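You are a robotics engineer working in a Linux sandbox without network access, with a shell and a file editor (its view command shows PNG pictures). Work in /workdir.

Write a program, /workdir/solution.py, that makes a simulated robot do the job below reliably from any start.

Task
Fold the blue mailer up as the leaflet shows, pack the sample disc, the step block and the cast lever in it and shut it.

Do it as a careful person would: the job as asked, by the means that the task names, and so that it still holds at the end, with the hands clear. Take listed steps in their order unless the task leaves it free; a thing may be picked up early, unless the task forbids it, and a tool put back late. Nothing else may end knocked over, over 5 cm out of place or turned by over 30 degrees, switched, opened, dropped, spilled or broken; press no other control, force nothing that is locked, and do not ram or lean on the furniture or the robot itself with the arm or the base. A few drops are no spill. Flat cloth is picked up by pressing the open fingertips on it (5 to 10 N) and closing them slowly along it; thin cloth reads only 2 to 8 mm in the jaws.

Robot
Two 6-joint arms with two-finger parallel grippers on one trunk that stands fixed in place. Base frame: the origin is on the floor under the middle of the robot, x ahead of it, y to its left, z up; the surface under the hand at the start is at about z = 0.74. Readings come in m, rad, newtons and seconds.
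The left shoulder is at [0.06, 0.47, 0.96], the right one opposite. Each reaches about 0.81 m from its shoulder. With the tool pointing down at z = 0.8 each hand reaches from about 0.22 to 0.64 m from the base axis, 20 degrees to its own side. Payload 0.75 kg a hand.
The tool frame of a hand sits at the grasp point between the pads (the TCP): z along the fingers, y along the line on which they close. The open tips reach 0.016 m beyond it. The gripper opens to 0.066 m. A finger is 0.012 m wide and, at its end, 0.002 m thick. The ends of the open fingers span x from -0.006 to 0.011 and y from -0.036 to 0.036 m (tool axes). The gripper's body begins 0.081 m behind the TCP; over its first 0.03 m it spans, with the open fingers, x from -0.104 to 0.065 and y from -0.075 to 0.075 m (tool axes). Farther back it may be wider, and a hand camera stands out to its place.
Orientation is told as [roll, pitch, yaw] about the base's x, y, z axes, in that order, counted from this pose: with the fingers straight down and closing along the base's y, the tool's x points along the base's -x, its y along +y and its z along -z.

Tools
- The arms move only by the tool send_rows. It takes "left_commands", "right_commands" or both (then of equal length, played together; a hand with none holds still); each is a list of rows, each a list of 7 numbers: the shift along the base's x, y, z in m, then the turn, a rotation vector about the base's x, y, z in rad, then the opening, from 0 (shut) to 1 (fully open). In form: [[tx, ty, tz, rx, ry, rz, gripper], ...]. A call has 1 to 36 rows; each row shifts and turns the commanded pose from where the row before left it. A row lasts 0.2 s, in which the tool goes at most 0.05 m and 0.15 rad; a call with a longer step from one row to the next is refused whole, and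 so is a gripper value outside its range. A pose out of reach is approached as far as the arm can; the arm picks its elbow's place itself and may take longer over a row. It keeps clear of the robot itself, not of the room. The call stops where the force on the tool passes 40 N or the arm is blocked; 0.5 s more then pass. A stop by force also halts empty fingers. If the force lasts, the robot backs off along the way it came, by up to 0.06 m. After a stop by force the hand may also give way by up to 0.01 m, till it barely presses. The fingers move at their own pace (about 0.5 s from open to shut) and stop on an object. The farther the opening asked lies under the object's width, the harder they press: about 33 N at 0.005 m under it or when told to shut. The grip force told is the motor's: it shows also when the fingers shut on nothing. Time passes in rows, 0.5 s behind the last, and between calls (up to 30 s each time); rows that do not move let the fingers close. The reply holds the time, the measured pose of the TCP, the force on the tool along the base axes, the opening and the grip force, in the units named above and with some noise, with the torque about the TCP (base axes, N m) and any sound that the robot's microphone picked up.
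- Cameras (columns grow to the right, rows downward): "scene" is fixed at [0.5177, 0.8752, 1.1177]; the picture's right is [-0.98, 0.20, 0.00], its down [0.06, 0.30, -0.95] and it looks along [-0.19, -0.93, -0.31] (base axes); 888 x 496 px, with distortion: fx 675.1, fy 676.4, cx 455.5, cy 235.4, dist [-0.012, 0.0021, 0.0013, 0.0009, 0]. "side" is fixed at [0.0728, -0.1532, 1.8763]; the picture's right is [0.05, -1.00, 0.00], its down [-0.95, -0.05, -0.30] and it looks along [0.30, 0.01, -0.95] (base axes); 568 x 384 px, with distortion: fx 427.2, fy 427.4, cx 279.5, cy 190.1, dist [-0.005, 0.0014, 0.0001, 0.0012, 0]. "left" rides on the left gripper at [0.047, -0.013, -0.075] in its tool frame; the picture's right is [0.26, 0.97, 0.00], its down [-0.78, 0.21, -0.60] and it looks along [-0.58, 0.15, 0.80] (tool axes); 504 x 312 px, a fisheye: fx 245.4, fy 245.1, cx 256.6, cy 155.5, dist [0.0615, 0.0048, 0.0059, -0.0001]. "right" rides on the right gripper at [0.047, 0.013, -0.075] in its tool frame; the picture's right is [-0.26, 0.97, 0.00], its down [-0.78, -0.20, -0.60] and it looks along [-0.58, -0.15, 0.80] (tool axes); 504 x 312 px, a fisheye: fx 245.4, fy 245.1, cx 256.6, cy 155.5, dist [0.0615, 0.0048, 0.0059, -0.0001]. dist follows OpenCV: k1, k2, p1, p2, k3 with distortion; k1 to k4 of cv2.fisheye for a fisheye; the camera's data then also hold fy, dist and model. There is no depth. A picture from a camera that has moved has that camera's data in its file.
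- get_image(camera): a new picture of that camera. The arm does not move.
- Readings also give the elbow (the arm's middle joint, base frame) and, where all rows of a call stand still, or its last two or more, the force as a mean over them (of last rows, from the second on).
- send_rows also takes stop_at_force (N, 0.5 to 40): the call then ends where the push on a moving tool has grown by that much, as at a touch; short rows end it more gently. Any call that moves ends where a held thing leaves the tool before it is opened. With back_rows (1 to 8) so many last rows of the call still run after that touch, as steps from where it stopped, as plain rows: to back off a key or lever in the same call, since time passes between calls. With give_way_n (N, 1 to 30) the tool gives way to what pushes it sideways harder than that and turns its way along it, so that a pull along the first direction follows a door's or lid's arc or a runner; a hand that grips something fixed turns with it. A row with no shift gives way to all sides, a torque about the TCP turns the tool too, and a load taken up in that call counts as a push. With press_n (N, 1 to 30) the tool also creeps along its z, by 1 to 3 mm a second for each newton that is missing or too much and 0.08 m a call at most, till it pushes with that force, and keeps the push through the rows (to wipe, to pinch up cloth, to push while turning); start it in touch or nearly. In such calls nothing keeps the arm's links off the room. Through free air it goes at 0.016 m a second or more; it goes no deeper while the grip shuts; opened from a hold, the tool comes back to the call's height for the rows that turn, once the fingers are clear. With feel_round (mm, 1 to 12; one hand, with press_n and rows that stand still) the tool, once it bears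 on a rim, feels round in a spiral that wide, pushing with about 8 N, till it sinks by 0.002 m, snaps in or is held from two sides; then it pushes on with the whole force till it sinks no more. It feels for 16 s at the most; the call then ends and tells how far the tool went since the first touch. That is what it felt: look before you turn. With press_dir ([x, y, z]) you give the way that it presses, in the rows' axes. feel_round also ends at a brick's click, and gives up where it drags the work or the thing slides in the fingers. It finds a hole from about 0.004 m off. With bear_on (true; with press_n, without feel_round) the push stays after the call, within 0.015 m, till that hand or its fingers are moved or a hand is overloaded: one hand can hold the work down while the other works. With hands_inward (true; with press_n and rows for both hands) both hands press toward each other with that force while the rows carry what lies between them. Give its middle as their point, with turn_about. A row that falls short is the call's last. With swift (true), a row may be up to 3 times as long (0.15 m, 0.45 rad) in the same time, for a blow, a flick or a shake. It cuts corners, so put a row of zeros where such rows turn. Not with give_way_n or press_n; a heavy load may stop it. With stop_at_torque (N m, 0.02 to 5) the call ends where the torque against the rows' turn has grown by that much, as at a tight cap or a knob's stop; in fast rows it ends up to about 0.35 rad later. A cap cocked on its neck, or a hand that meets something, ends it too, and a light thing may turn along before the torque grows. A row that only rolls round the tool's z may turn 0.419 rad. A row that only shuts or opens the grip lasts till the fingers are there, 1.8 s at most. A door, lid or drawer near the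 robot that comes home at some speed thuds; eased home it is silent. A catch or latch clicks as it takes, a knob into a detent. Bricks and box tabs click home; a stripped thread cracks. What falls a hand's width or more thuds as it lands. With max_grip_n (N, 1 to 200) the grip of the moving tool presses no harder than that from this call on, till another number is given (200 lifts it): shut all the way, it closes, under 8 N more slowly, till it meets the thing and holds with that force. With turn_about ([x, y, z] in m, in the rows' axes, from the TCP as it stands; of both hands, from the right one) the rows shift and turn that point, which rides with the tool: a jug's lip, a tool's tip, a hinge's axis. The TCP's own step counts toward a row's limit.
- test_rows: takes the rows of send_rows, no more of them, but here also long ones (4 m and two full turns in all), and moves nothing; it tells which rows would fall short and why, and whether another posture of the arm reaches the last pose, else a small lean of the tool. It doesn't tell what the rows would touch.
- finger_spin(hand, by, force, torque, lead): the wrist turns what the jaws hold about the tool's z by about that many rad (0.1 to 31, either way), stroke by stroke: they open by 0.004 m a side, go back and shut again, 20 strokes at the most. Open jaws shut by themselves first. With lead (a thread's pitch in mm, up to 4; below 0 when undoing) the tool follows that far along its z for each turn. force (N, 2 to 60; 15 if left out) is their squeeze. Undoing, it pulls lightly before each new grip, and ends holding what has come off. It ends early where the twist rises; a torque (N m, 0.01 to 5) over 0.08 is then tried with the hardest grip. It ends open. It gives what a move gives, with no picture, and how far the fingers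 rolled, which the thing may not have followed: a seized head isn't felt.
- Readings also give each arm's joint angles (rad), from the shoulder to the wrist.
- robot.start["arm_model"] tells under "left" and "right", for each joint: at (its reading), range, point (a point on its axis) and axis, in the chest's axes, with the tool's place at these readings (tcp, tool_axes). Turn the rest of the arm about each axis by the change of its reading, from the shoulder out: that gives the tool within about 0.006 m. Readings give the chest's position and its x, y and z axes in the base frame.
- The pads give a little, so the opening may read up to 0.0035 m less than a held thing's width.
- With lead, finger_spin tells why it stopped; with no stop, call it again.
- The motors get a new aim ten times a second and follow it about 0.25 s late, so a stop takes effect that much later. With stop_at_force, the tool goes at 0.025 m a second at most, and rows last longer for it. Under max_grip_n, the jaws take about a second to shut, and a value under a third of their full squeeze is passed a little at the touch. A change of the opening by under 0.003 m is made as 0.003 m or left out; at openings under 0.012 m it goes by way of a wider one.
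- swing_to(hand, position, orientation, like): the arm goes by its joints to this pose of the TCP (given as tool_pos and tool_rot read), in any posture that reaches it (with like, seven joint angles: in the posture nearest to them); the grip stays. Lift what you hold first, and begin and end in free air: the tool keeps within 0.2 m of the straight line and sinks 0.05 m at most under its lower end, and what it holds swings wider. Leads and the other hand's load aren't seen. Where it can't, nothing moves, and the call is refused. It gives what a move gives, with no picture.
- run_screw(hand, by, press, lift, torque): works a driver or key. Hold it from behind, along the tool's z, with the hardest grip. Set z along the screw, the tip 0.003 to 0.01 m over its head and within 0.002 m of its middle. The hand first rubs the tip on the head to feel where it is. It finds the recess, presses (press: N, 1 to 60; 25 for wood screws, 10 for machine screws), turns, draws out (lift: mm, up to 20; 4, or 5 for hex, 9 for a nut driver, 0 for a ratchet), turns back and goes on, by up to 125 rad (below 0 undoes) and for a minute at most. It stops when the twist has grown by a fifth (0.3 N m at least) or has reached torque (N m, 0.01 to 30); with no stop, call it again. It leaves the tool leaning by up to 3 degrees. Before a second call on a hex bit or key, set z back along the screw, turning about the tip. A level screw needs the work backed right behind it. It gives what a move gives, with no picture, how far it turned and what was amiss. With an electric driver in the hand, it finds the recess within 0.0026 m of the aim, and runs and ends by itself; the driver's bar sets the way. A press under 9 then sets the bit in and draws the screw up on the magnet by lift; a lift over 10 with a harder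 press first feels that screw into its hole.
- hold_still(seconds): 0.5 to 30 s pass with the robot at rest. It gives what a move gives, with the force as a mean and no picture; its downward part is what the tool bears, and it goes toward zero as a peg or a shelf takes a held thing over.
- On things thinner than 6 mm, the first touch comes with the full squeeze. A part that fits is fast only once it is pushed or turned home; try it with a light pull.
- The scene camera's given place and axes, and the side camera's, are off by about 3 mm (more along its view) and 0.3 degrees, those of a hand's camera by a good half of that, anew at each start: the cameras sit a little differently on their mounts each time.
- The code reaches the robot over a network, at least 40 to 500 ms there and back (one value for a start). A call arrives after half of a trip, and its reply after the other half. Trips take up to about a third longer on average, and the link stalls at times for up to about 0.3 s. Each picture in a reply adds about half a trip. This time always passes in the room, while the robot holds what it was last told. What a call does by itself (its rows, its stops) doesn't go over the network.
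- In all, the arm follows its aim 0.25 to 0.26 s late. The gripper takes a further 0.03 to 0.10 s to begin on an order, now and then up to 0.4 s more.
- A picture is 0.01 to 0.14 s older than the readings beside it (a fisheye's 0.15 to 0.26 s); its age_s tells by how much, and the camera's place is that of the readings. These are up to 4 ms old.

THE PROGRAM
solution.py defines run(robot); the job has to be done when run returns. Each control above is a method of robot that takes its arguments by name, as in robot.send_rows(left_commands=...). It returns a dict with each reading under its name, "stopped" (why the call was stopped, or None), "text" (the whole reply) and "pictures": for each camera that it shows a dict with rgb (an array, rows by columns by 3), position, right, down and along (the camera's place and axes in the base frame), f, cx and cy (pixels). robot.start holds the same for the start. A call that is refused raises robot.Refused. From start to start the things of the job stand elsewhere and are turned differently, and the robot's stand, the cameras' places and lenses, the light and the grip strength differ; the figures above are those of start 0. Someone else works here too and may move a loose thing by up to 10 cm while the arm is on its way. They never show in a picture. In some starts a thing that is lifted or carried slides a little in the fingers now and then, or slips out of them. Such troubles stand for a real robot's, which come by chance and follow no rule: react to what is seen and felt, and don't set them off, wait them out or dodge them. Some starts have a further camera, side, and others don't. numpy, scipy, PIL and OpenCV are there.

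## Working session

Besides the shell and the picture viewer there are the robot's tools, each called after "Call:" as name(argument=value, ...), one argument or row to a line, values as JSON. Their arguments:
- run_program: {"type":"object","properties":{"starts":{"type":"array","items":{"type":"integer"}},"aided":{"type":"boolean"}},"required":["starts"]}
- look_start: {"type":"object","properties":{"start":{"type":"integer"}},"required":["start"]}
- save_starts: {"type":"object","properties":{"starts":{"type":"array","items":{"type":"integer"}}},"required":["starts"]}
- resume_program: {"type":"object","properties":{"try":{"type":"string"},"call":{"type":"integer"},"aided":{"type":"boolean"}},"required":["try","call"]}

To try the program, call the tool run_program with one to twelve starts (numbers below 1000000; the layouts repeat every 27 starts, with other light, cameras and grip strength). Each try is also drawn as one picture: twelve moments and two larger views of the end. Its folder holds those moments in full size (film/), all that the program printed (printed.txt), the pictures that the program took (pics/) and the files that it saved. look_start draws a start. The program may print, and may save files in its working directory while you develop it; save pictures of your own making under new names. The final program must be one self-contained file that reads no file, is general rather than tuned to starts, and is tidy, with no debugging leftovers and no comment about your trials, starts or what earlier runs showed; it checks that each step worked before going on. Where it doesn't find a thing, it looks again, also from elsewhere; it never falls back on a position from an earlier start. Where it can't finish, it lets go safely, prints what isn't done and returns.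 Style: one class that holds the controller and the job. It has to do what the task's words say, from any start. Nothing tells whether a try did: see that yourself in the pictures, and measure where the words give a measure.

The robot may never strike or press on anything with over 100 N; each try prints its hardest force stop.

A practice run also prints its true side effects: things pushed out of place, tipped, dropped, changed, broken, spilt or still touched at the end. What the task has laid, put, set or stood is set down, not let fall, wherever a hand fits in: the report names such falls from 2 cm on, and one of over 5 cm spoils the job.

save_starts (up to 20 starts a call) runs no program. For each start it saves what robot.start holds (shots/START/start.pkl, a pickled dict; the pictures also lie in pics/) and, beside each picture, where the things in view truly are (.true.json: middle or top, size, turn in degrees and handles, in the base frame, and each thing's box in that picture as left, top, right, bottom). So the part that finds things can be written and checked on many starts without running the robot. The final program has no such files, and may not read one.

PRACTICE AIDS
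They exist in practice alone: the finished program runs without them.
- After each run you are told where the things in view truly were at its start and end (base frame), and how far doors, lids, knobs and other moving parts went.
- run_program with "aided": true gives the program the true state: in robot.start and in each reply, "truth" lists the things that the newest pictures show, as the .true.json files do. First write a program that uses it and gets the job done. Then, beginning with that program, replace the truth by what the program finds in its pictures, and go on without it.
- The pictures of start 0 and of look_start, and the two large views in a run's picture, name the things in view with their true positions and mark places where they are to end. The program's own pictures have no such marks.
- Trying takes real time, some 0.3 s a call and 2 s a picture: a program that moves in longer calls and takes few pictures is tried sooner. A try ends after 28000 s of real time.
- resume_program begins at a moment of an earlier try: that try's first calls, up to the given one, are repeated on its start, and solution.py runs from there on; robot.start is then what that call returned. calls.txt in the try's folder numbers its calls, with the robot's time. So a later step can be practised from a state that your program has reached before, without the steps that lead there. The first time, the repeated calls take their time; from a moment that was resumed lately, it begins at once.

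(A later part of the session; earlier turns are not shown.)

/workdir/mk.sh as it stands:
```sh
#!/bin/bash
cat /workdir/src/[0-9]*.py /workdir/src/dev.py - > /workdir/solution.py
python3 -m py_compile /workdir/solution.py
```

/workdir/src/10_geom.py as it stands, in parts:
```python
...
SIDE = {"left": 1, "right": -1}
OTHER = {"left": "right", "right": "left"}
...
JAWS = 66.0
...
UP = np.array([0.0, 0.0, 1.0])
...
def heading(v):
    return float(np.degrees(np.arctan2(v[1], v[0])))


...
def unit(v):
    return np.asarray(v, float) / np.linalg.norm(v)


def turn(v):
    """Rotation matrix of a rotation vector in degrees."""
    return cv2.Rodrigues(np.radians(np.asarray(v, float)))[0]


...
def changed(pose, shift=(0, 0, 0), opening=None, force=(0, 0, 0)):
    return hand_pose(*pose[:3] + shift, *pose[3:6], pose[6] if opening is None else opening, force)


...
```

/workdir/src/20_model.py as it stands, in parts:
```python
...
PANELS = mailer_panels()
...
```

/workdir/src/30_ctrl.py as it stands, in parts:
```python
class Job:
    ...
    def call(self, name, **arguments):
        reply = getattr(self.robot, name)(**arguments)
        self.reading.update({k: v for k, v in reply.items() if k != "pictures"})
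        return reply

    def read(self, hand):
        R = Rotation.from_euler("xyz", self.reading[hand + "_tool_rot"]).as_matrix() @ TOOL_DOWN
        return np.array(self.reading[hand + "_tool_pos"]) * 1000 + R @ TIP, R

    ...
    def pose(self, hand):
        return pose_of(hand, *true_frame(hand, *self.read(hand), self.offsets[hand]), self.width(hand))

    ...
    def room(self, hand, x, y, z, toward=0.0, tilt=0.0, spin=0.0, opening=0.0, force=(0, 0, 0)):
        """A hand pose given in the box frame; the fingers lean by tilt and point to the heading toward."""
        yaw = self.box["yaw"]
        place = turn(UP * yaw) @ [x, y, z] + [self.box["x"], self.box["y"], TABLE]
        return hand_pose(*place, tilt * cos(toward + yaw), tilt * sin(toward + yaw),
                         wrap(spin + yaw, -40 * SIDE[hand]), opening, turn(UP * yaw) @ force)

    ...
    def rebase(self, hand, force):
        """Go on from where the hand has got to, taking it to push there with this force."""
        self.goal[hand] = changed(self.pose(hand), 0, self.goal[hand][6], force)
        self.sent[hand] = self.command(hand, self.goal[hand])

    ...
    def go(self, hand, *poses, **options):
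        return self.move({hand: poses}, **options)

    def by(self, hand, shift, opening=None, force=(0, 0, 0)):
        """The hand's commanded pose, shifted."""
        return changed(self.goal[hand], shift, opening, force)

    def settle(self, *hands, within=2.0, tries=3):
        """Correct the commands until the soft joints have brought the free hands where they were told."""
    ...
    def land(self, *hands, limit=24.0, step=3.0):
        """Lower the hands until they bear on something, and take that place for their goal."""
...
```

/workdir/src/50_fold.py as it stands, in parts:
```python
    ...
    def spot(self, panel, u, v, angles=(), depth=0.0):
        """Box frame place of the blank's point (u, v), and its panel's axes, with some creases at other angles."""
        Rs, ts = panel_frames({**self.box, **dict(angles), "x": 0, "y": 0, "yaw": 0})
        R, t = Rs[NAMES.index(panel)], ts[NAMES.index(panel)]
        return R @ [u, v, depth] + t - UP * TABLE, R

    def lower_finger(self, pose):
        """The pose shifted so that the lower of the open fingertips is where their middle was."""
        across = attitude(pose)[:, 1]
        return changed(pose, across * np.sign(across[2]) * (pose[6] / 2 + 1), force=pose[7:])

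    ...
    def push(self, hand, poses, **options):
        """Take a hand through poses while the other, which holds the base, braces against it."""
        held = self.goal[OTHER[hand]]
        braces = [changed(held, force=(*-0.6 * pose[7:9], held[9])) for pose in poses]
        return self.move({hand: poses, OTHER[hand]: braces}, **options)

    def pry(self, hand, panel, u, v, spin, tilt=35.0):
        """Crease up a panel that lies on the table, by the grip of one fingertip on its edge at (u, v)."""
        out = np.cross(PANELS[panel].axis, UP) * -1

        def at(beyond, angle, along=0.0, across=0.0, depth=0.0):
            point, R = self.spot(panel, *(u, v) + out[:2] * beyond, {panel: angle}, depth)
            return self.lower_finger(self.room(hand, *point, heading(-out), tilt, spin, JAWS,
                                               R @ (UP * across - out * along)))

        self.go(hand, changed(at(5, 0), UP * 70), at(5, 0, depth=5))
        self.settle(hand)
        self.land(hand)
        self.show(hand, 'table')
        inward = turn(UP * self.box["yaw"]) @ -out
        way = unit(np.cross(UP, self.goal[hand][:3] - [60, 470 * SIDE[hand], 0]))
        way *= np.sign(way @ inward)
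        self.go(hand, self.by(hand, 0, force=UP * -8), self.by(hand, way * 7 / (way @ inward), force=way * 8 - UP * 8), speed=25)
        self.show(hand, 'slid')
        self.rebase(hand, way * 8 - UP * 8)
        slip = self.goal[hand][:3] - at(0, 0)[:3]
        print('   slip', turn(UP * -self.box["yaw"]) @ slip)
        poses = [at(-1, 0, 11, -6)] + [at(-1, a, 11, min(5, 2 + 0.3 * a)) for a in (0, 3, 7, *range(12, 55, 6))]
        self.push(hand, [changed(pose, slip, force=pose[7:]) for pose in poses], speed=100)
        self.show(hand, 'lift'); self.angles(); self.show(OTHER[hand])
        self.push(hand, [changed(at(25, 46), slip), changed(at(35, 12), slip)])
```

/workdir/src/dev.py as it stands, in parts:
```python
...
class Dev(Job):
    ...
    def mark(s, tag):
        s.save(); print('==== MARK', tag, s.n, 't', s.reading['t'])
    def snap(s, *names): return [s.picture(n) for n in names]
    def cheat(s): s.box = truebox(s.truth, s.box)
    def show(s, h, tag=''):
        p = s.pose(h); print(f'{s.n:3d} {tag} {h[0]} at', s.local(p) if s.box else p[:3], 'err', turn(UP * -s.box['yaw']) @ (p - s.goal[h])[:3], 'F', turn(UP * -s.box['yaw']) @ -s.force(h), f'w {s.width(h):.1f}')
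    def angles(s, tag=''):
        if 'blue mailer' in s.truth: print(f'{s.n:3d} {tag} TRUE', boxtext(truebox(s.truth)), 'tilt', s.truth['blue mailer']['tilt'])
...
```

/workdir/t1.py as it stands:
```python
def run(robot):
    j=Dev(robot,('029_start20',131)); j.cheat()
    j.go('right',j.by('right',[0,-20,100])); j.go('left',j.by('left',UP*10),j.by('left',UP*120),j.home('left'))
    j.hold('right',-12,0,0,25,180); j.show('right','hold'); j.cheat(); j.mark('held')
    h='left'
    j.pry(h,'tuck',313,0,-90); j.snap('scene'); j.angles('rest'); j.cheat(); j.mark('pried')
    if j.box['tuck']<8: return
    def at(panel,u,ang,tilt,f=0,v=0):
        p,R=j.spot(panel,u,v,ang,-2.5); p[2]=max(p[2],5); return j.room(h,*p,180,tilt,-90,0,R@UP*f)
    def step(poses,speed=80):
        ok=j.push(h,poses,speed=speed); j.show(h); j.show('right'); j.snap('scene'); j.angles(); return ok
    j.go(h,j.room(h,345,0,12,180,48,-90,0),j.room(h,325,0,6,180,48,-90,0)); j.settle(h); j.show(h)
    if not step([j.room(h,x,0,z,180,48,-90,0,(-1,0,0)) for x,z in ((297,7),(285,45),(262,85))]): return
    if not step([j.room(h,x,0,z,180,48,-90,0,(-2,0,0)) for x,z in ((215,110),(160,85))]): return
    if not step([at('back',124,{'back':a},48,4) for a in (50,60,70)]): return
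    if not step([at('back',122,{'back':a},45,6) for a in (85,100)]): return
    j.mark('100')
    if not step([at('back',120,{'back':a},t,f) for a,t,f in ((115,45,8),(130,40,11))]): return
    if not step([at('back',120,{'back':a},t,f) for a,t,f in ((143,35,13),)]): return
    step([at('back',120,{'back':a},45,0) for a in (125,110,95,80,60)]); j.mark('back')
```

Call:
resume_program(
  try="033_start20",
  call=148,
  aided=true,
)

```text
start 20: the program ran to its end; ended at 229 s after 12 calls; force stops 0; side effects: labbox is still touched; labbox flap is still touched; picture: runs/034_start20/film.png
truly, at the start (base frame, m): blue mailer middle [0.325, 0.051, 0.741], turned -93.0 degrees; sample disc middle [0.596, 0.25, 0.748], turned -76.0 degrees; blue mailer inside top [0.329, 0.051, 0.743], turned -93.0 degrees; step block middle [0.46, 0.274, 0.748], turned 102.0 degrees; cast lever middle [0.391, -0.224, 0.748], turned -147.0 degrees; blue mailer left inner wall middle [0.335, 0.259, 0.741], turned to 0.0 degrees (shut 90.0, open 0.0); blue mailer left wall top middle [0.333, 0.221, 0.741], turned to 0.0 degrees (shut 90.0, open 0.0); blue mailer left back ear middle [0.425, 0.168, 0.741], turned to 0.0 degrees (shut 90.0, open 0.0); blue mailer left outer wall middle [0.331, 0.184, 0.741], turned to 0.0 degrees (shut 90.0, open 0.0); blue mailer left lid wing middle [0.521, 0.154, 0.741], turned to 0.0 degrees (shut 90.0, open 0.0); blue mailer right outer wall middle [0.318, -0.082, 0.741], turned to 0.0 degrees (shut 90.0, open 0.0); blue mailer right front ear middle [0.224, -0.067, 0.741], turned to -0.0 degrees (shut 90.0, open 0.0); blue mailer right wall top middle [0.316, -0.12, 0.741], turned to 0.0 degrees (shut 90.0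, open 0.0); blue mailer right inner wall middle [0.314, -0.157, 0.741], turned to 0.0 degrees (shut 90.0, open 0.0); blue mailer left front ear middle [0.236, 0.178, 0.741], turned to -0.0 degrees (shut 90.0, open 0.0); blue mailer right back ear middle [0.413, -0.076, 0.741], turned to 0.0 degrees (shut 90.0, open 0.0)
truly, at the end (base frame, m): blue mailer middle [0.382, 0.034, 0.741], turned -6.0 degrees; sample disc middle [0.563, 0.426, 0.748], turned -76.0 degrees; blue mailer inside top [0.382, 0.038, 0.743], turned -6.0 degrees; step block middle [0.626, 0.34, 0.748], turned 100.0 degrees; cast lever middle [0.367, -0.402, 0.748], turned -148.0 degrees; blue mailer tuck flap middle [0.411, 0.308, 0.779], turned to 13.7 degrees (shut 90.0, open 0.0); blue mailer front wall middle [0.374, -0.039, 0.774], turned to 69.7 degrees (shut 90.0, open 0.0); blue mailer back wall middle [0.392, 0.13, 0.742], turned to 0.0 degrees (shut 90.0, open 0.0); blue mailer lid middle [0.402, 0.222, 0.754], turned to 11.6 degrees (shut 90.0, open 0.0); blue mailer right outer wall middle [0.514, 0.02, 0.742], turned to 0.3 degrees (shut 90.0, open 0.0); blue mailer left outer wall middle [0.25, 0.049, 0.742], turned to 0.1 degrees (shut 90.0, open 0.0); blue mailer right front ear middle [0.496, -0.052, 0.772], turned to -0.8 degrees (shut 90.0, open 0.0); blue mailer left front ear middle [0.252, -0.026, 0.772], turned to -0.8 degrees (shut 90.0, open 0.0); blue mailer right back ear middle [0.514, 0.115, 0.742], turned to 0.1 degrees (shut 90.0, open 0.0); blue mailer right lid wing middle [0.514, 0.211, 0.754], turned to 0.0 degrees (shut 90.0, open 0.0); blue mailer left back ear middle [0.27, 0.142, 0.742], turned to 0.2 degrees (shut 90.0, open 0.0)
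truly, parts that move: blue mailer left inner wall turns from 90 (shut) to 0 (open) degrees: 0 at the start, 0 to 0 on the way, -0 at the end; blue mailer left wall top turns from 90 (shut) to 0 (open) degrees: 0 at the start, 0 to 0 on the way, -0 at the end; blue mailer left back ear turns from 90 (shut) to 0 (open) degrees: 0 at the start, 0 to 0.2 on the way, 0.2 at the end; blue mailer left outer wall turns from 90 (shut) to 0 (open) degrees: 0 at the start, 0 to 0.1 on the way, 0.1 at the end; blue mailer left lid wing turns from 90 (shut) to 0 (open) degrees: 0 at the start, 0 to 0.2 on the way, 0.1 at the end; blue mailer right outer wall turns from 90 (shut) to 0 (open) degrees: 0 at the start, 0 to 0.5 on the way, 0.3 at the end; blue mailer right front ear turns from 90 (shut) to 0 (open) degrees: -0 at the start, -0.8 to -0 on the way, -0.8 at the end; blue mailer right wall top turns from 90 (shut) to 0 (open) degrees: 0 at the start, -0.3 to 0 on the way, -0.3 at the end
0 tilt 0
150  l at [284.9  -4.3  23.6] err [-1.6 -4.8  2.9] F [-12.8  -1.4   2.4] w 66.0
150 [0. 0. 0.] r at [-13.  -2.   7.] err [-0.1 -1.4 -0. ] F [ 11.   -0.6 -15.4] w 0.0
150  TRUE (383,47,84.0) front=70 tilt 0
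151  l at [284.5  -6.1  29.1] err [-2.  -6.6  5.2] F [-14.7   0.5   2.1] w 66.0
151 [-0.1  0.2  0.1] r at [-13.2  -2.2   7. ] err [-0.3 -1.6 -0. ] F [ 10.6  -1.8 -15. ] w 0.0
151  TRUE (383,47,83.0) front=70 lid=2 tuck=2 tilt 0
152  l at [283.7  -7.4  34.6] err [-2.4 -7.9  6.3] F [-13.6  -0.1   1. ] w 66.0
152 [-0.3  0.4  0.2] r at [-13.2  -2.3   7. ] err [-0.3 -1.7 -0. ] F [ 10.   -1.  -14.1] w 0.0
152  TRUE (383,46,83.0) front=70 lid=3 tuck=4 tilt 0
153  l at [283.   -7.8  39.5] err [-2.2 -8.3  6. ] F [-15.1   1.7   1.5] w 66.0
153 [-0.4  0.5  0.2] r at [-13.1  -2.4   7.1] err [-0.3 -1.8  0.1] F [  9.6  -0.7 -12.9] w 0.0
153  TRUE (383,46,83.0) front=70 lid=4 tuck=5 tilt 0
154  l at [281.9  -8.   46.4] err [-1.7 -8.5  6.7] F [-15.7   3.4   0.3] w 66.0
154 [-0.2  0.3  0.1] r at [-13.3  -2.5   7. ] err [-0.4 -1.9 -0. ] F [ 12.2  -2.7 -16.8] w 0.0
154  TRUE (383,46,83.0) front=70 lid=6 tuck=7 tilt 0
155  l at [278.3  -5.8  50.9] err [-3.  -6.3  5.1] F [-14.4   1.2   1. ] w 66.0
155 [-0.1  0.1  0. ] r at [-13.1  -2.4   7.3] err [-0.2 -1.8  0.3] F [  8.8  -0.8 -12. ] w 0.0
155  TRUE (383,43,84.0) front=70 lid=7 tuck=8 tilt 0
156  l at [275.7  -5.8  55.5] err [-2.6 -6.3  4. ] F [-13.6   1.3   0.9] w 66.0
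156 [ 0.1 -0.1 -0. ] r at [-13.1  -2.4   7.3] err [-0.2 -1.8  0.3] F [  8.9  -0.  -11.2] w 0.0
156  TRUE (383,41,84.0) front=70 lid=8 tuck=9 tilt 0
157  l at [271.6  -4.8  60.3] err [-3.2 -5.3  3.3] F [-12.6   2.    0.2] w 66.0
157 [ 0.2 -0.2 -0.1] r at [-12.9  -2.2   7.2] err [-0.  -1.6  0.2] F [ 13.2  -2.6 -14.8] w 0.0
157  TRUE (382,38,84.0) front=70 lid=8 tuck=9 tilt 0
158  l at [269.3  -3.1  63.7] err [-1.4 -3.6  1.8] F [-12.9  -1.    0.2] w 66.0
158 [ 0.3 -0.4 -0.2] r at [-12.8  -2.2   7.2] err [ 0.1 -1.6  0.2] F [  8.2  -0.7 -11.1] w 0.0
158  TRUE (382,37,84.0) front=70 lid=9 tuck=10 tilt 0
159  l at [265.8  -4.1  68.8] err [-0.4 -4.6  2.3] F [-13.6   1.4  -0.7] w 66.0
159 [ 0.4 -0.6 -0.3] r at [-12.7  -2.1   7.2] err [ 0.2 -1.5  0.2] F [  8.5  -1.3 -11.2] w 0.0
159  TRUE (382,35,84.0) front=70 lid=10 tuck=13 tilt 0
160  l at [263.3  -4.8  72. ] err [ 2.1 -5.3  1.4] F [-13.5   0.2  -1.9] w 66.0
160 [ 0.5 -0.7 -0.4] r at [-12.7  -2.2   7.2] err [ 0.2 -1.6  0.2] F [  7.5   0.2 -11.5] w 0.0
160  TRUE (382,34,84.0) front=70 lid=12 tuck=14 tilt 0
```

```bash
cd /workdir; ./mk.sh <<'EOF'
def run(robot):
    j=Dev(robot,('033_start20',142)); 
    z=[0,0,0,0,0,0,0]; zl=[0,0,0,0,0,0,1]
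    j.show('right')
    for n in (6,14,24):
        r=j.call('send_rows',right_commands=[z]*n); j.show('right',f'still {n}')
    for n in (6,14,24):
        r=j.call('send_rows',right_commands=[[0,0.0003*(-1)**i,0,0,0,0,0] for i in range(n)]); j.show('right',f'wiggle {n}')
    for n in (6,14,24):
        r=j.call('send_rows',right_commands=[[0,0.0003*(-1)**i,0,0,0,0,0] for i in range(n)],left_commands=[[0,0,0.005*(-1)**i,0,0,0,1] for i in range(n)]); j.show('right',f'both {n}')
    for k in range(8):
        r=j.call('send_rows',right_commands=[[0,0,-0.002,0,0,0,0]]); j.show('right',f'down {2*k+2}')
        if r['stopped']: print(r['text']); break
EOF
```

```text
(no output)
```

Call:
resume_program(
  try="033_start20",
  call=142,
)

```text
start 20: the program ran to its end; ended at 249 s after 17 calls; force stops 0; side effects: labbox is still touched; picture: runs/035_start20/film.png
truly, at the start (base frame, m): blue mailer middle [0.325, 0.051, 0.741], turned -93.0 degrees; sample disc middle [0.596, 0.25, 0.748], turned -76.0 degrees; blue mailer inside top [0.329, 0.051, 0.743], turned -93.0 degrees; step block middle [0.46, 0.274, 0.748], turned 102.0 degrees; cast lever middle [0.391, -0.224, 0.748], turned -147.0 degrees; blue mailer left inner wall middle [0.335, 0.259, 0.741], turned to 0.0 degrees (shut 90.0, open 0.0); blue mailer left wall top middle [0.333, 0.221, 0.741], turned to 0.0 degrees (shut 90.0, open 0.0); blue mailer left back ear middle [0.425, 0.168, 0.741], turned to 0.0 degrees (shut 90.0, open 0.0); blue mailer left outer wall middle [0.331, 0.184, 0.741], turned to 0.0 degrees (shut 90.0, open 0.0); blue mailer left lid wing middle [0.521, 0.154, 0.741], turned to 0.0 degrees (shut 90.0, open 0.0); blue mailer right outer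 wall middle [0.318, -0.082, 0.741], turned to 0.0 degrees (shut 90.0, open 0.0); blue mailer right front ear middle [0.224, -0.067, 0.741], turned to -0.0 degrees (shut 90.0, open 0.0); blue mailer right wall top middle [0.316, -0.12, 0.741], turned to 0.0 degrees (shut 90.0, open 0.0); blue mailer right inner wall middle [0.314, -0.157, 0.741], turned to 0.0 degrees (shut 90.0, open 0.0); blue mailer left front ear middle [0.236, 0.178, 0.741], turned to -0.0 degrees (shut 90.0, open 0.0); blue mailer right back ear middle [0.413, -0.076, 0.741], turned to 0.0 degrees (shut 90.0, open 0.0)
truly, at the end (base frame, m): blue mailer middle [0.384, 0.053, 0.741], turned -5.0 degrees; sample disc middle [0.563, 0.426, 0.748], turned -76.0 degrees; blue mailer inside top [0.384, 0.057, 0.743], turned -5.0 degrees; step block middle [0.626, 0.34, 0.748], turned 100.0 degrees; cast lever middle [0.367, -0.402, 0.748], turned -148.0 degrees; blue mailer front wall middle [0.377, -0.02, 0.774], turned to 70.3 degrees (shut 90.0, open 0.0); blue mailer back wall middle [0.392, 0.149, 0.741], turned to -0.0 degrees (shut 90.0, open 0.0); blue mailer right front ear middle [0.499, -0.031, 0.773], turned to -0.8 degrees (shut 90.0, open 0.0); blue mailer right outer wall middle [0.516, 0.041, 0.742], turned to 0.0 degrees (shut 90.0, open 0.0); blue mailer left front ear middle [0.255, -0.009, 0.773], turned to -0.8 degrees (shut 90.0, open 0.0); blue mailer left outer wall middle [0.251, 0.065, 0.742], turned to 0.0 degrees (shut 90.0, open 0.0); blue mailer right back ear middle [0.514, 0.136, 0.742], turned to 0.0 degrees (shut 90.0, open 0.0); blue mailer right wall top middle [0.554, 0.037, 0.742], turned to -0.3 degrees (shut 90.0, open 0.0); blue mailer left back ear middle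 [0.27, 0.158, 0.742], turned to 0.2 degrees (shut 90.0, open 0.0); blue mailer left wall top middle [0.214, 0.068, 0.742], turned to -0.0 degrees (shut 90.0, open 0.0); blue mailer right inner wall middle [0.591, 0.034, 0.742], turned to 0.2 degrees (shut 90.0, open 0.0)
truly, parts that move: blue mailer left inner wall turns from 90 (shut) to 0 (open) degrees: 0 at the start, 0 to 0 on the way, -0 at the end; blue mailer left wall top turns from 90 (shut) to 0 (open) degrees: 0 at the start, 0 to 0 on the way, -0 at the end; blue mailer left back ear turns from 90 (shut) to 0 (open) degrees: 0 at the start, 0 to 0.2 on the way, 0.2 at the end; blue mailer left outer wall turns from 90 (shut) to 0 (open) degrees: 0 at the start, 0 to 0.1 on the way, 0 at the end; blue mailer left lid wing turns from 90 (shut) to 0 (open) degrees: 0 at the start, 0 to 0.2 on the way, 0.2 at the end; blue mailer right outer wall turns from 90 (shut) to 0 (open) degrees: 0 at the start, 0 to 0 on the way, 0 at the end; blue mailer right front ear turns from 90 (shut) to 0 (open) degrees: -0 at the start, -0.8 to -0 on the way, -0.8 at the end; blue mailer right wall top turns from 90 (shut) to 0 (open) degrees: 0 at the start, -0.3 to 0 on the way, -0.3 at the end
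resumed; hands differ by [0.  0.  0.1] [0.1 0.  0.1]
142  r at [-12.3  -1.1   6.8] err [ 0.5 -0.5 -0.2] F [ -0.5  -1.2 -13.1] w 0.0
143 still 6 r at [-12.3  -1.1   6.9] err [ 0.5 -0.5 -0.1] F [  0.3   0.5 -10.9] w 0.0
144 still 14 r at [-12.4  -1.1   6.9] err [ 0.5 -0.5 -0.1] F [  1.6  -1.  -12.9] w 0.0
145 still 24 r at [-12.4  -1.1   6.8] err [ 0.5 -0.5 -0.2] F [  1.7   0.2 -12.5] w 0.0
146 wiggle 6 r at [-12.4  -1.1   6.8] err [ 0.5 -0.5 -0.2] F [  0.8  -1.2 -12.3] w 0.0
147 wiggle 14 r at [-12.4  -1.    6.8] err [ 0.5 -0.5 -0.2] F [ -0.  -1. -12.] w 0.0
148 wiggle 24 r at [-12.4  -1.1   6.8] err [ 0.5 -0.5 -0.2] F [ -0.2  -1.4 -12.9] w 0.0
149 both 6 r at [-12.4  -1.2   6.8] err [ 0.5 -0.6 -0.2] F [  2.1  -1.2 -12.9] w 0.0
150 both 14 r at [-12.4  -1.2   6.8] err [ 0.5 -0.6 -0.2] F [ -0.1  -1.1 -12.7] w 0.0
151 both 24 r at [-12.4  -1.2   6.8] err [ 0.5 -0.6 -0.2] F [  1.6  -1.1 -13.4] w 0.0
152 down 2 r at [-12.4  -1.2   6.8] err [ 0.5 -0.6 -0.2] F [  1.8  -0.8 -14.7] w 0.0
153 down 4 r at [-12.3  -1.1   6.7] err [ 0.6 -0.6 -0.3] F [  5.5  -3.1 -18.3] w 0.0
154 down 6 r at [-12.2  -1.2   6.7] err [ 0.6 -0.7 -0.3] F [  6.4  -4.  -19.6] w 0.0
155 down 8 r at [-11.9  -1.3   6.6] err [ 1.  -0.7 -0.4] F [  8.5  -4.5 -21.8] w 0.0
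156 down 10 r at [-11.1  -1.7   7. ] err [ 1.7 -1.1 -0.1] F [ 10.9  -5.8 -24.5] w 0.0
157 down 12 r at [-10.8  -1.8   6.8] err [ 2.1 -1.2 -0.3] F [  9.6  -5.4 -25.1] w 0.0
158 down 14 r at [-9.9 -2.4  6.7] err [ 2.9 -1.8 -0.3] F [ 10.3  -5.4 -26. ] w 0.0
159 down 16 r at [-9.  -2.7  7. ] err [ 3.9 -2.1 -0.1] F [ 10.3  -5.4 -25.9] w 0.0
```

```bash
cd /workdir; python3 - <<'EOF'
s=open('src/50_fold.py').read()
a=s.index('    def pry(')
s=s[:a]+'''    def pry(self, hand, panel, u, v, spin, bends, thrust):
        """Crease up panels that lie on the table, by the grip of one fingertip on the edge at (u, v)."""
        out = np.cross(UP, PANELS[panel].axis)
        first = next(iter(bends))
        crease = self.spot(first, *np.where(out[:2], PANELS[first].point[:2], (u, v)))[0]

        def at(share, beyond=0.0, force=0.0):
            point = self.spot(panel, *(u, v) + out[:2] * beyond, {name: share * a for name, a in bends.items()})[0]
            along = unit(crease - point)
            lift = min(1.0, 0.3 + 3 * share) * 300 / np.linalg.norm(crease - point)
            force = force * along + (force > 0) * lift * np.cross(along, PANELS[panel].axis)
            return self.lower_finger(self.room(hand, *point, heading(-out), 35 - 8 * share, spin, JAWS, force))

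        self.go(hand, changed(at(0, 5), UP * 70), changed(at(0, 5), UP * 5))
        self.settle(hand)
        self.land(hand)
        self.show(hand, 'table')
        inward = turn(UP * self.box["yaw"]) @ -out
        way = unit(np.cross(UP, self.goal[hand][:3] - [60, 470 * SIDE[hand], 0]))
        way *= np.sign(way @ inward)
        self.go(hand, self.by(hand, 0, force=UP * -7), self.by(hand, way * 7 / (way @ inward), force=way * 7 - UP * 7), speed=25)
        self.show(hand, 'slid')
        self.rebase(hand, way * 7 - UP * 7)
        slip = self.goal[hand][:3] - at(0)[:3]
        print('   slip', turn(UP * -self.box["yaw"]) @ slip, at(.5,0,thrust)[7:])
        poses = [self.by(hand, 0, force=inward * thrust - UP * 5)]
        poses += [changed(pose, slip, force=pose[7:]) for pose in (at(share, -1, thrust) for share in np.linspace(0, 1, 12) ** 1.3)]
        self.push(hand, poses, speed=100)
        self.show(hand, 'lift'); self.angles(); self.show(OTHER[hand])
        self.push(hand, [changed(at(0.9, 25), slip), changed(at(0.3, 35), slip)])
'''
open('src/50_fold.py','w').write(s)
s=open('t1.py').read()
a=s.index("    j=Dev("); b=s.index("    h='left'")
s=s[:a]+"    j=Dev(robot,('033_start20',142)); j.cheat()\n"+s[b:]
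s=s.replace("j.pry(h,'tuck',313,0,-90)","j.pry(h,'tuck',313,0,-90,{'lid':33,'tuck':32},7)").replace("j.box['tuck']<8","j.box['tuck']<4")
s=s.replace("((297,7),(285,45),(262,85))","((292,12),(280,55),(258,90))")
open('t1.py','w').write(s)
EOF
./mk.sh < t1.py
```

```text
(no output)
```

Call:
resume_program(
  try="033_start20",
  call=142,
  aided=true,
)

```text
start 20: the program ran to its end; ended at 225 s after 11 calls; force stops 0; side effects: labbox is still touched; picture: runs/036_start20/film.png
truly, at the start (base frame, m): blue mailer middle [0.325, 0.051, 0.741], turned -93.0 degrees; sample disc middle [0.596, 0.25, 0.748], turned -76.0 degrees; blue mailer inside top [0.329, 0.051, 0.743], turned -93.0 degrees; step block middle [0.46, 0.274, 0.748], turned 102.0 degrees; cast lever middle [0.391, -0.224, 0.748], turned -147.0 degrees; blue mailer left inner wall middle [0.335, 0.259, 0.741], turned to 0.0 degrees (shut 90.0, open 0.0); blue mailer left wall top middle [0.333, 0.221, 0.741], turned to 0.0 degrees (shut 90.0, open 0.0); blue mailer left back ear middle [0.425, 0.168, 0.741], turned to 0.0 degrees (shut 90.0, open 0.0); blue mailer left outer wall middle [0.331, 0.184, 0.741], turned to 0.0 degrees (shut 90.0, open 0.0); blue mailer left lid wing middle [0.521, 0.154, 0.741], turned to 0.0 degrees (shut 90.0, open 0.0); blue mailer right outer wall middle [0.318, -0.082, 0.741], turned to 0.0 degrees (shut 90.0, open 0.0); blue mailer right front ear middle [0.224, -0.067, 0.741], turned to -0.0 degrees (shut 90.0, open 0.0); blue mailer right wall top middle [0.316, -0.12, 0.741], turned to 0.0 degrees (shut 90.0, open 0.0); blue mailer right inner wall middle [0.314, -0.157, 0.741], turned to 0.0 degrees (shut 90.0, open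 0.0); blue mailer left front ear middle [0.236, 0.178, 0.741], turned to -0.0 degrees (shut 90.0, open 0.0); blue mailer right back ear middle [0.413, -0.076, 0.741], turned to 0.0 degrees (shut 90.0, open 0.0)
truly, at the end (base frame, m): blue mailer middle [0.383, 0.048, 0.741], turned -7.0 degrees; sample disc middle [0.563, 0.426, 0.748], turned -76.0 degrees; blue mailer inside top [0.384, 0.052, 0.743], turned -7.0 degrees; step block middle [0.626, 0.34, 0.748], turned 100.0 degrees; cast lever middle [0.367, -0.402, 0.748], turned -148.0 degrees; blue mailer front wall middle [0.375, -0.025, 0.774], turned to 70.2 degrees (shut 90.0, open 0.0); blue mailer tuck flap middle [0.416, 0.325, 0.767], turned to 0.6 degrees (shut 90.0, open 0.0); blue mailer back wall middle [0.395, 0.143, 0.741], turned to -0.0 degrees (shut 90.0, open 0.0); blue mailer right front ear middle [0.497, -0.039, 0.773], turned to -0.8 degrees (shut 90.0, open 0.0); blue mailer right outer wall middle [0.516, 0.032, 0.742], turned to 0.0 degrees (shut 90.0, open 0.0); blue mailer left front ear middle [0.253, -0.011, 0.773], turned to -0.8 degrees (shut 90.0, open 0.0); blue mailer left outer wall middle [0.251, 0.063, 0.742], turned to 0.2 degrees (shut 90.0, open 0.0); blue mailer lid middle [0.405, 0.236, 0.752], turned to 9.8 degrees (shut 90.0, open 0.0); blue mailer right back ear middle [0.516, 0.128, 0.742], turned to 0.0 degrees (shut 90.0, open 0.0); blue mailer right wall top middle [0.553, 0.028, 0.742], turned to -0.3 degrees (shut 90.0, open 0.0); blue mailer left back ear middle [0.273, 0.156, 0.742], turned to 0.2 degrees (shut 90.0, open 0.0)
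truly, parts that move: blue mailer left inner wall turns from 90 (shut) to 0 (open) degrees: 0 at the start, 0 to 0 on the way, 0 at the end; blue mailer left wall top turns from 90 (shut) to 0 (open) degrees: 0 at the start, 0 to 0 on the way, -0 at the end; blue mailer left back ear turns from 90 (shut) to 0 (open) degrees: 0 at the start, 0 to 0.2 on the way, 0.2 at the end; blue mailer left outer wall turns from 90 (shut) to 0 (open) degrees: 0 at the start, 0 to 0.2 on the way, 0.2 at the end; blue mailer left lid wing turns from 90 (shut) to 0 (open) degrees: 0 at the start, 0 to 0.2 on the way, 0.2 at the end; blue mailer right outer wall turns from 90 (shut) to 0 (open) degrees: 0 at the start, 0 to 0 on the way, 0 at the end; blue mailer right front ear turns from 90 (shut) to 0 (open) degrees: -0 at the start, -0.8 to -0 on the way, -0.8 at the end; blue mailer right wall top turns from 90 (shut) to 0 (open) degrees: 0 at the start, -0.3 to 0 on the way, -0.3 at the end
resumed; hands differ by [0.  0.  0.1] [0.1 0.  0.1]
149 table l at [290.2   0.3  18.7] err [0. 0. 0.] F [ -3.3  -9.4 -16.1] w 64.6
150 slid l at [287.4  -1.6  19.1] err [ 4.1 -3.8  0.4] F [-11.2   1.1  -5.1] w 66.0
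   slip [ 2.2 -1.6 -1.8] [-0.6 -7.1 -1.1]
151 lift l at [233.5  -9.6 140.8] err [ 4.5 -7.9  4.7] F [-11.6  -3.6  -6.5] w 66.0
151  TRUE (383,48,83.0) front=70 lid=39 tuck=13 tilt 0
151  r at [-13.6  -2.7   6.7] err [-0.8 -2.1 -0.3] F [  7.3  -0.7 -14.8] w 0.0
153 rest TRUE (383,48,83.0) front=70 lid=10 tilt 0
==== MARK pried 153 t 224.8
```

```bash
cd /workdir; python3 - <<'EOF'
s=open('t1.py').read()
s=s.replace("('033_start20',142)","('036_start20',153)")
a=s.index("    j.pry("); b=s.index("    def at(")
s=s[:a]+s[b:]
s=s.replace("((292,12),(280,55),(258,90))","((297,10),(288,50),(262,100))").replace("((215,110),(160,85))","((215,115),(160,85))")
open('t1.py','w').write(s)
EOF
./mk.sh < t1.py
```

```text
(no output)
```

Call:
resume_program(
  try="036_start20",
  call=153,
  aided=true,
)

```text
start 20: the program ran to its end; ended at 244 s after 17 calls; force stops 0; side effects: labbox is still touched; labbox flap is still touched; picture: runs/037_start20/film.png
truly, at the start (base frame, m): blue mailer middle [0.325, 0.051, 0.741], turned -93.0 degrees; sample disc middle [0.596, 0.25, 0.748], turned -76.0 degrees; blue mailer inside top [0.329, 0.051, 0.743], turned -93.0 degrees; step block middle [0.46, 0.274, 0.748], turned 102.0 degrees; cast lever middle [0.391, -0.224, 0.748], turned -147.0 degrees; blue mailer left inner wall middle [0.335, 0.259, 0.741], turned to 0.0 degrees (shut 90.0, open 0.0); blue mailer left wall top middle [0.333, 0.221, 0.741], turned to 0.0 degrees (shut 90.0, open 0.0); blue mailer left back ear middle [0.425, 0.168, 0.741], turned to 0.0 degrees (shut 90.0, open 0.0); blue mailer left outer wall middle [0.331, 0.184, 0.741], turned to 0.0 degrees (shut 90.0, open 0.0); blue mailer left lid wing middle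 [0.521, 0.154, 0.741], turned to 0.0 degrees (shut 90.0, open 0.0); blue mailer right outer wall middle [0.318, -0.082, 0.741], turned to 0.0 degrees (shut 90.0, open 0.0); blue mailer right front ear middle [0.224, -0.067, 0.741], turned to -0.0 degrees (shut 90.0, open 0.0); blue mailer right wall top middle [0.316, -0.12, 0.741], turned to 0.0 degrees (shut 90.0, open 0.0); blue mailer right inner wall middle [0.314, -0.157, 0.741], turned to 0.0 degrees (shut 90.0, open 0.0); blue mailer left front ear middle [0.236, 0.178, 0.741], turned to -0.0 degrees (shut 90.0, open 0.0); blue mailer right back ear middle [0.413, -0.076, 0.741], turned to 0.0 degrees (shut 90.0, open 0.0)
truly, at the end (base frame, m): blue mailer middle [0.385, 0.048, 0.741], turned -7.0 degrees; sample disc middle [0.563, 0.426, 0.748], turned -76.0 degrees; blue mailer inside top [0.385, 0.052, 0.743], turned -7.0 degrees; step block middle [0.626, 0.34, 0.748], turned 100.0 degrees; cast lever middle [0.367, -0.402, 0.748], turned -148.0 degrees; blue mailer back wall middle [0.396, 0.136, 0.762], turned to 37.0 degrees (shut 90.0, open 0.0); blue mailer lid middle [0.392, 0.104, 0.787], turned to 138.8 degrees (shut 90.0, open 0.0); blue mailer front wall middle [0.376, -0.025, 0.774], turned to 70.0 degrees (shut 90.0, open 0.0); blue mailer tuck flap middle [0.383, 0.03, 0.819], turned to -55.4 degrees (shut 90.0, open 0.0); blue mailer right lid wing middle [0.503, 0.09, 0.792], turned to -9.6 degrees (shut 90.0, open 0.0); blue mailer left lid wing middle [0.28, 0.118, 0.792], turned to -9.6 degrees (shut 90.0, open 0.0); blue mailer right back ear middle [0.517, 0.12, 0.761], turned to 0.0 degrees (shut 90.0, open 0.0); blue mailer right front ear middle [0.498, -0.04, 0.773], turned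 to -0.8 degrees (shut 90.0, open 0.0); blue mailer left back ear middle [0.274, 0.15, 0.762], turned to 0.2 degrees (shut 90.0, open 0.0); blue mailer right outer wall middle [0.517, 0.032, 0.742], turned to 0.2 degrees (shut 90.0, open 0.0); blue mailer left front ear middle [0.254, -0.01, 0.773], turned to -0.8 degrees (shut 90.0, open 0.0)
truly, parts that move: blue mailer left inner wall turns from 90 (shut) to 0 (open) degrees: 0 at the start, 0 to 0 on the way, 0 at the end; blue mailer left wall top turns from 90 (shut) to 0 (open) degrees: 0 at the start, 0 to 0 on the way, -0 at the end; blue mailer left back ear turns from 90 (shut) to 0 (open) degrees: 0 at the start, 0 to 0.2 on the way, 0.2 at the end; blue mailer left outer wall turns from 90 (shut) to 0 (open) degrees: 0 at the start, 0 to 0.5 on the way, 0.5 at the end; blue mailer left lid wing turns from 90 (shut) to 0 (open) degrees: 0 at the start, -9.6 to 0.2 on the way, -9.6 at the end; blue mailer right outer wall turns from 90 (shut) to 0 (open) degrees: 0 at the start, 0 to 0.2 on the way, 0.2 at the end; blue mailer right front ear turns from 90 (shut) to 0 (open) degrees: -0 at the start, -0.8 to -0 on the way, -0.8 at the end; blue mailer right wall top turns from 90 (shut) to 0 (open) degrees: 0 at the start, -0.3 to 0 on the way, -0.3 at the end
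resumed; hands differ by [-0.1 -0.  -0.6] [ 0.1  0.  -0. ]
156  l at [324.5   0.3   6.7] err [-0.5  0.3  0.7] F [ 1.5 -2.5 -2. ] w 0.0
157  l at [261.9  -0.9 100.7] err [-0.1 -0.9  0.7] F [-0.9  2.4  3.3] w 0.0
157  r at [-11.5  -1.8   6.9] err [-0.6 -2.1 -0.2] F [  0.5  -0.1 -14. ] w 0.0
158  TRUE (383,48,83.0) front=70 back=9 lid=30 tuck=3 tilt 0
159  l at [164.8  -3.2  86.9] err [ 4.8 -3.2  1.9] F [-3.4 -2.1 -2.4] w 0.0
159  r at [-11.6  -1.9   6.8] err [-0.6 -2.1 -0.2] F [  2.8  -0.4 -15.1] w 0.0
160  TRUE (383,48,83.0) front=70 back=8 lid=61 tilt 0
161  l at [86.5 -1.7 60.5] err [ 1.3 -1.7  1.2] F [-2.8 -0.   0.4] w 0.0
161  r at [-11.5  -1.9   6.8] err [-0.5 -2.1 -0.3] F [  4.9  -0.7 -13.6] w 0.0
162  TRUE (383,48,83.0) front=70 back=10 lid=126 tilt 0
163  l at [64.9 -5.2 60.7] err [11.4 -5.2 -0.7] F [-14.4  -6.3  -7.1] w 0.0
163  r at [-12.3  -3.    6.8] err [-1.4 -3.2 -0.2] F [  8.5  -1.4 -13.6] w 0.0
164  TRUE (385,46,83.0) front=70 back=10 lid=135 tuck=-16 tilt 0
==== MARK 100 164 t 238.1
165  l at [29.2 -4.9 49.4] err [ 3.3 -4.9  1.6] F [ -7.8   1.5 -10.2] w 0.0
165  r at [-12.6  -3.4   6.7] err [-1.6 -3.6 -0.3] F [ 10.   -1.2 -16.3] w 0.0
166  TRUE (385,46,83.0) front=70 back=43 lid=137 tuck=-97 LW=-4 RW=-4 tilt 0
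167  l at [11.8  2.  38.7] err [-4.5  2.   0.1] F [ -3.2   1.6 -12.8] w 0.0
167  r at [-12.3  -3.2   6.7] err [-1.3 -3.4 -0.3] F [  7.2  -1.7 -13.4] w 0.0
168  TRUE (385,46,83.0) front=70 back=52 lid=139 tuck=-96 LW=-8 RW=-8 tilt 0
169  l at [95.2 -0.5 48.7] err [ 2.3 -0.5 -2.1] F [-0.3 -0.3 -1.3] w 0.0
169  r at [-11.6  -3.    7. ] err [-0.7 -3.2 -0. ] F [ -1.1   1.2 -13.4] w 0.0
170  TRUE (385,48,83.0) front=70 back=37 lid=139 tuck=-55 LW=-10 RW=-10 tilt 0
==== MARK back 170 t 243.7
```

```bash
cd /workdir; cat > t1.py <<'EOF'
def run(robot):
    j=Dev(robot,('036_start20',153)); j.cheat()
    h='left'
    def at(u,a,tilt,f=0,along=0,v=0):
        p,R=j.spot('back',u,v,{'back':a},-2.5); p[2]=max(p[2],4); return j.room(h,*p,180,tilt,-90,0,R@[-along,0,f])
    def step(poses,speed=80):
        ok=j.push(h,poses,speed=speed); j.show(h); j.show('right'); j.snap('scene'); j.angles(); return ok
    j.go(h,j.room(h,345,0,12,180,48,-90,0),j.room(h,325,0,6,180,48,-90,0)); j.settle(h); j.show(h)
    if not step([j.room(h,x,0,z,180,48,-90,0,(-1,0,0)) for x,z in ((297,10),(288,50),(262,100),(205,90),(170,40),(150,5))]): return
    if not step([j.room(h,x,0,z,180,48,-90,0,(-4,0,0)) for x,z in ((135,4),(126,4))]): return
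    if not step([at(126,a,48,4,5) for a in (10,20,35,50)]): return
    if not step([at(122,a,45,6,2) for a in (65,80,95)]): return
    j.mark('95')
    if not step([at(120,a,t,f) for a,t,f in ((110,45,8),(125,42,11))]): return
    if not step([at(120,a,t,f) for a,t,f in ((135,38,12),(143,35,13),)]): return
    step([at(120,a,45,0) for a in (125,110,95,80,60)]); j.mark('back')
EOF
./mk.sh < t1.py
```

```text
(no output)
```

Call:
resume_program(
  try="036_start20",
  call=153,
  aided=true,
)

```text
start 20: the program ran to its end; ended at 234 s after 5 calls; force stops 1, the hardest at 40 N; side effects: labbox is still touched; labbox flap is still touched; picture: runs/038_start20/film.png
truly, at the start (base frame, m): blue mailer middle [0.325, 0.051, 0.741], turned -93.0 degrees; sample disc middle [0.596, 0.25, 0.748], turned -76.0 degrees; blue mailer inside top [0.329, 0.051, 0.743], turned -93.0 degrees; step block middle [0.46, 0.274, 0.748], turned 102.0 degrees; cast lever middle [0.391, -0.224, 0.748], turned -147.0 degrees; blue mailer left inner wall middle [0.335, 0.259, 0.741], turned to 0.0 degrees (shut 90.0, open 0.0); blue mailer left wall top middle [0.333, 0.221, 0.741], turned to 0.0 degrees (shut 90.0, open 0.0); blue mailer left back ear middle [0.425, 0.168, 0.741], turned to 0.0 degrees (shut 90.0, open 0.0); blue mailer left outer wall middle [0.331, 0.184, 0.741], turned to 0.0 degrees (shut 90.0, open 0.0); blue mailer left lid wing middle [0.521, 0.154, 0.741], turned to 0.0 degrees (shut 90.0, open 0.0); blue mailer right outer wall middle [0.318, -0.082, 0.741], turned to 0.0 degrees (shut 90.0, open 0.0); blue mailer right front ear middle [0.224, -0.067, 0.741], turned to -0.0 degrees (shut 90.0, open 0.0); blue mailer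 right wall top middle [0.316, -0.12, 0.741], turned to 0.0 degrees (shut 90.0, open 0.0); blue mailer right inner wall middle [0.314, -0.157, 0.741], turned to 0.0 degrees (shut 90.0, open 0.0); blue mailer left front ear middle [0.236, 0.178, 0.741], turned to -0.0 degrees (shut 90.0, open 0.0); blue mailer right back ear middle [0.413, -0.076, 0.741], turned to 0.0 degrees (shut 90.0, open 0.0)
truly, at the end (base frame, m): blue mailer middle [0.388, 0.028, 0.741], turned -10.0 degrees; sample disc middle [0.563, 0.426, 0.748], turned -76.0 degrees; blue mailer inside top [0.388, 0.031, 0.743], turned -10.0 degrees; step block middle [0.626, 0.34, 0.748], turned 100.0 degrees; cast lever middle [0.367, -0.402, 0.748], turned -148.0 degrees; blue mailer tuck flap middle [0.429, 0.267, 0.844], turned to 4.2 degrees (shut 90.0, open 0.0); blue mailer lid middle [0.418, 0.201, 0.783], turned to 38.1 degrees (shut 90.0, open 0.0); blue mailer front wall middle [0.375, -0.045, 0.773], turned to 68.8 degrees (shut 90.0, open 0.0); blue mailer back wall middle [0.404, 0.122, 0.743], turned to 2.4 degrees (shut 90.0, open 0.0); blue mailer right lid wing middle [0.529, 0.182, 0.784], turned to 0.0 degrees (shut 90.0, open 0.0); blue mailer right outer wall middle [0.519, 0.005, 0.742], turned to 0.0 degrees (shut 90.0, open 0.0); blue mailer right front ear middle [0.496, -0.066, 0.772], turned to -0.8 degrees (shut 90.0, open 0.0); blue mailer left outer wall middle [0.257, 0.05, 0.742], turned to 0.0 degrees (shut 90.0, open 0.0); blue mailer left lid wing middle [0.307, 0.22, 0.784], turned to 0.2 degrees (shut 90.0, open 0.0); blue mailer left front ear middle [0.254, -0.024, 0.772], turned to -0.8 degrees (shut 90.0, open 0.0); blue mailer right back ear middle [0.525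, 0.1, 0.743], turned to 0.5 degrees (shut 90.0, open 0.0)
truly, parts that move: blue mailer left inner wall turns from 90 (shut) to 0 (open) degrees: 0 at the start, 0 to 0 on the way, 0 at the end; blue mailer left wall top turns from 90 (shut) to 0 (open) degrees: 0 at the start, 0 to 0 on the way, 0 at the end; blue mailer left back ear turns from 90 (shut) to 0 (open) degrees: 0 at the start, 0 to 0.2 on the way, 0.2 at the end; blue mailer left outer wall turns from 90 (shut) to 0 (open) degrees: 0 at the start, 0 to 0.2 on the way, 0 at the end; blue mailer left lid wing turns from 90 (shut) to 0 (open) degrees: 0 at the start, 0 to 0.2 on the way, 0.2 at the end; blue mailer right outer wall turns from 90 (shut) to 0 (open) degrees: 0 at the start, 0 to 0.1 on the way, 0 at the end; blue mailer right front ear turns from 90 (shut) to 0 (open) degrees: -0 at the start, -0.8 to -0 on the way, -0.8 at the end; blue mailer right wall top turns from 90 (shut) to 0 (open) degrees: 0 at the start, -0.3 to 0 on the way, -0.3 at the end
resumed; hands differ by [-0.1 -0.  -0.6] [ 0.1  0.  -0. ]
156  l at [324.5   0.3   6.7] err [-0.5  0.3  0.7] F [ 1.5 -2.5 -2. ] w 0.0
   # 157 ['stopped in row 20 (left hand): the force on the tool passed its limit at 40 N (the readings are from after the stop); the commanded pose is now the measured one']
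157  l at [205.  -29.1  44.1] err [0. 0. 0.] F [-2.3  1.3  1.3] w 0.0
157  r at [-17.2  -8.3   7.2] err [0. 0. 0.] F [-0.9  0.9 -1.7] w 0.0
158  TRUE (388,28,80.0) front=69 back=2 lid=38 tuck=4 tilt 0
```

```bash
cd /workdir; sed -i 's/((297,10),(288,50),(262,100),(205,90),(170,40),(150,5))/((297,10),(288,50),(256,100),(215,118),(170,118),(136,105),(138,60),(146,5))/' t1.py; ./mk.sh < t1.py
```

```text
(no output)
```

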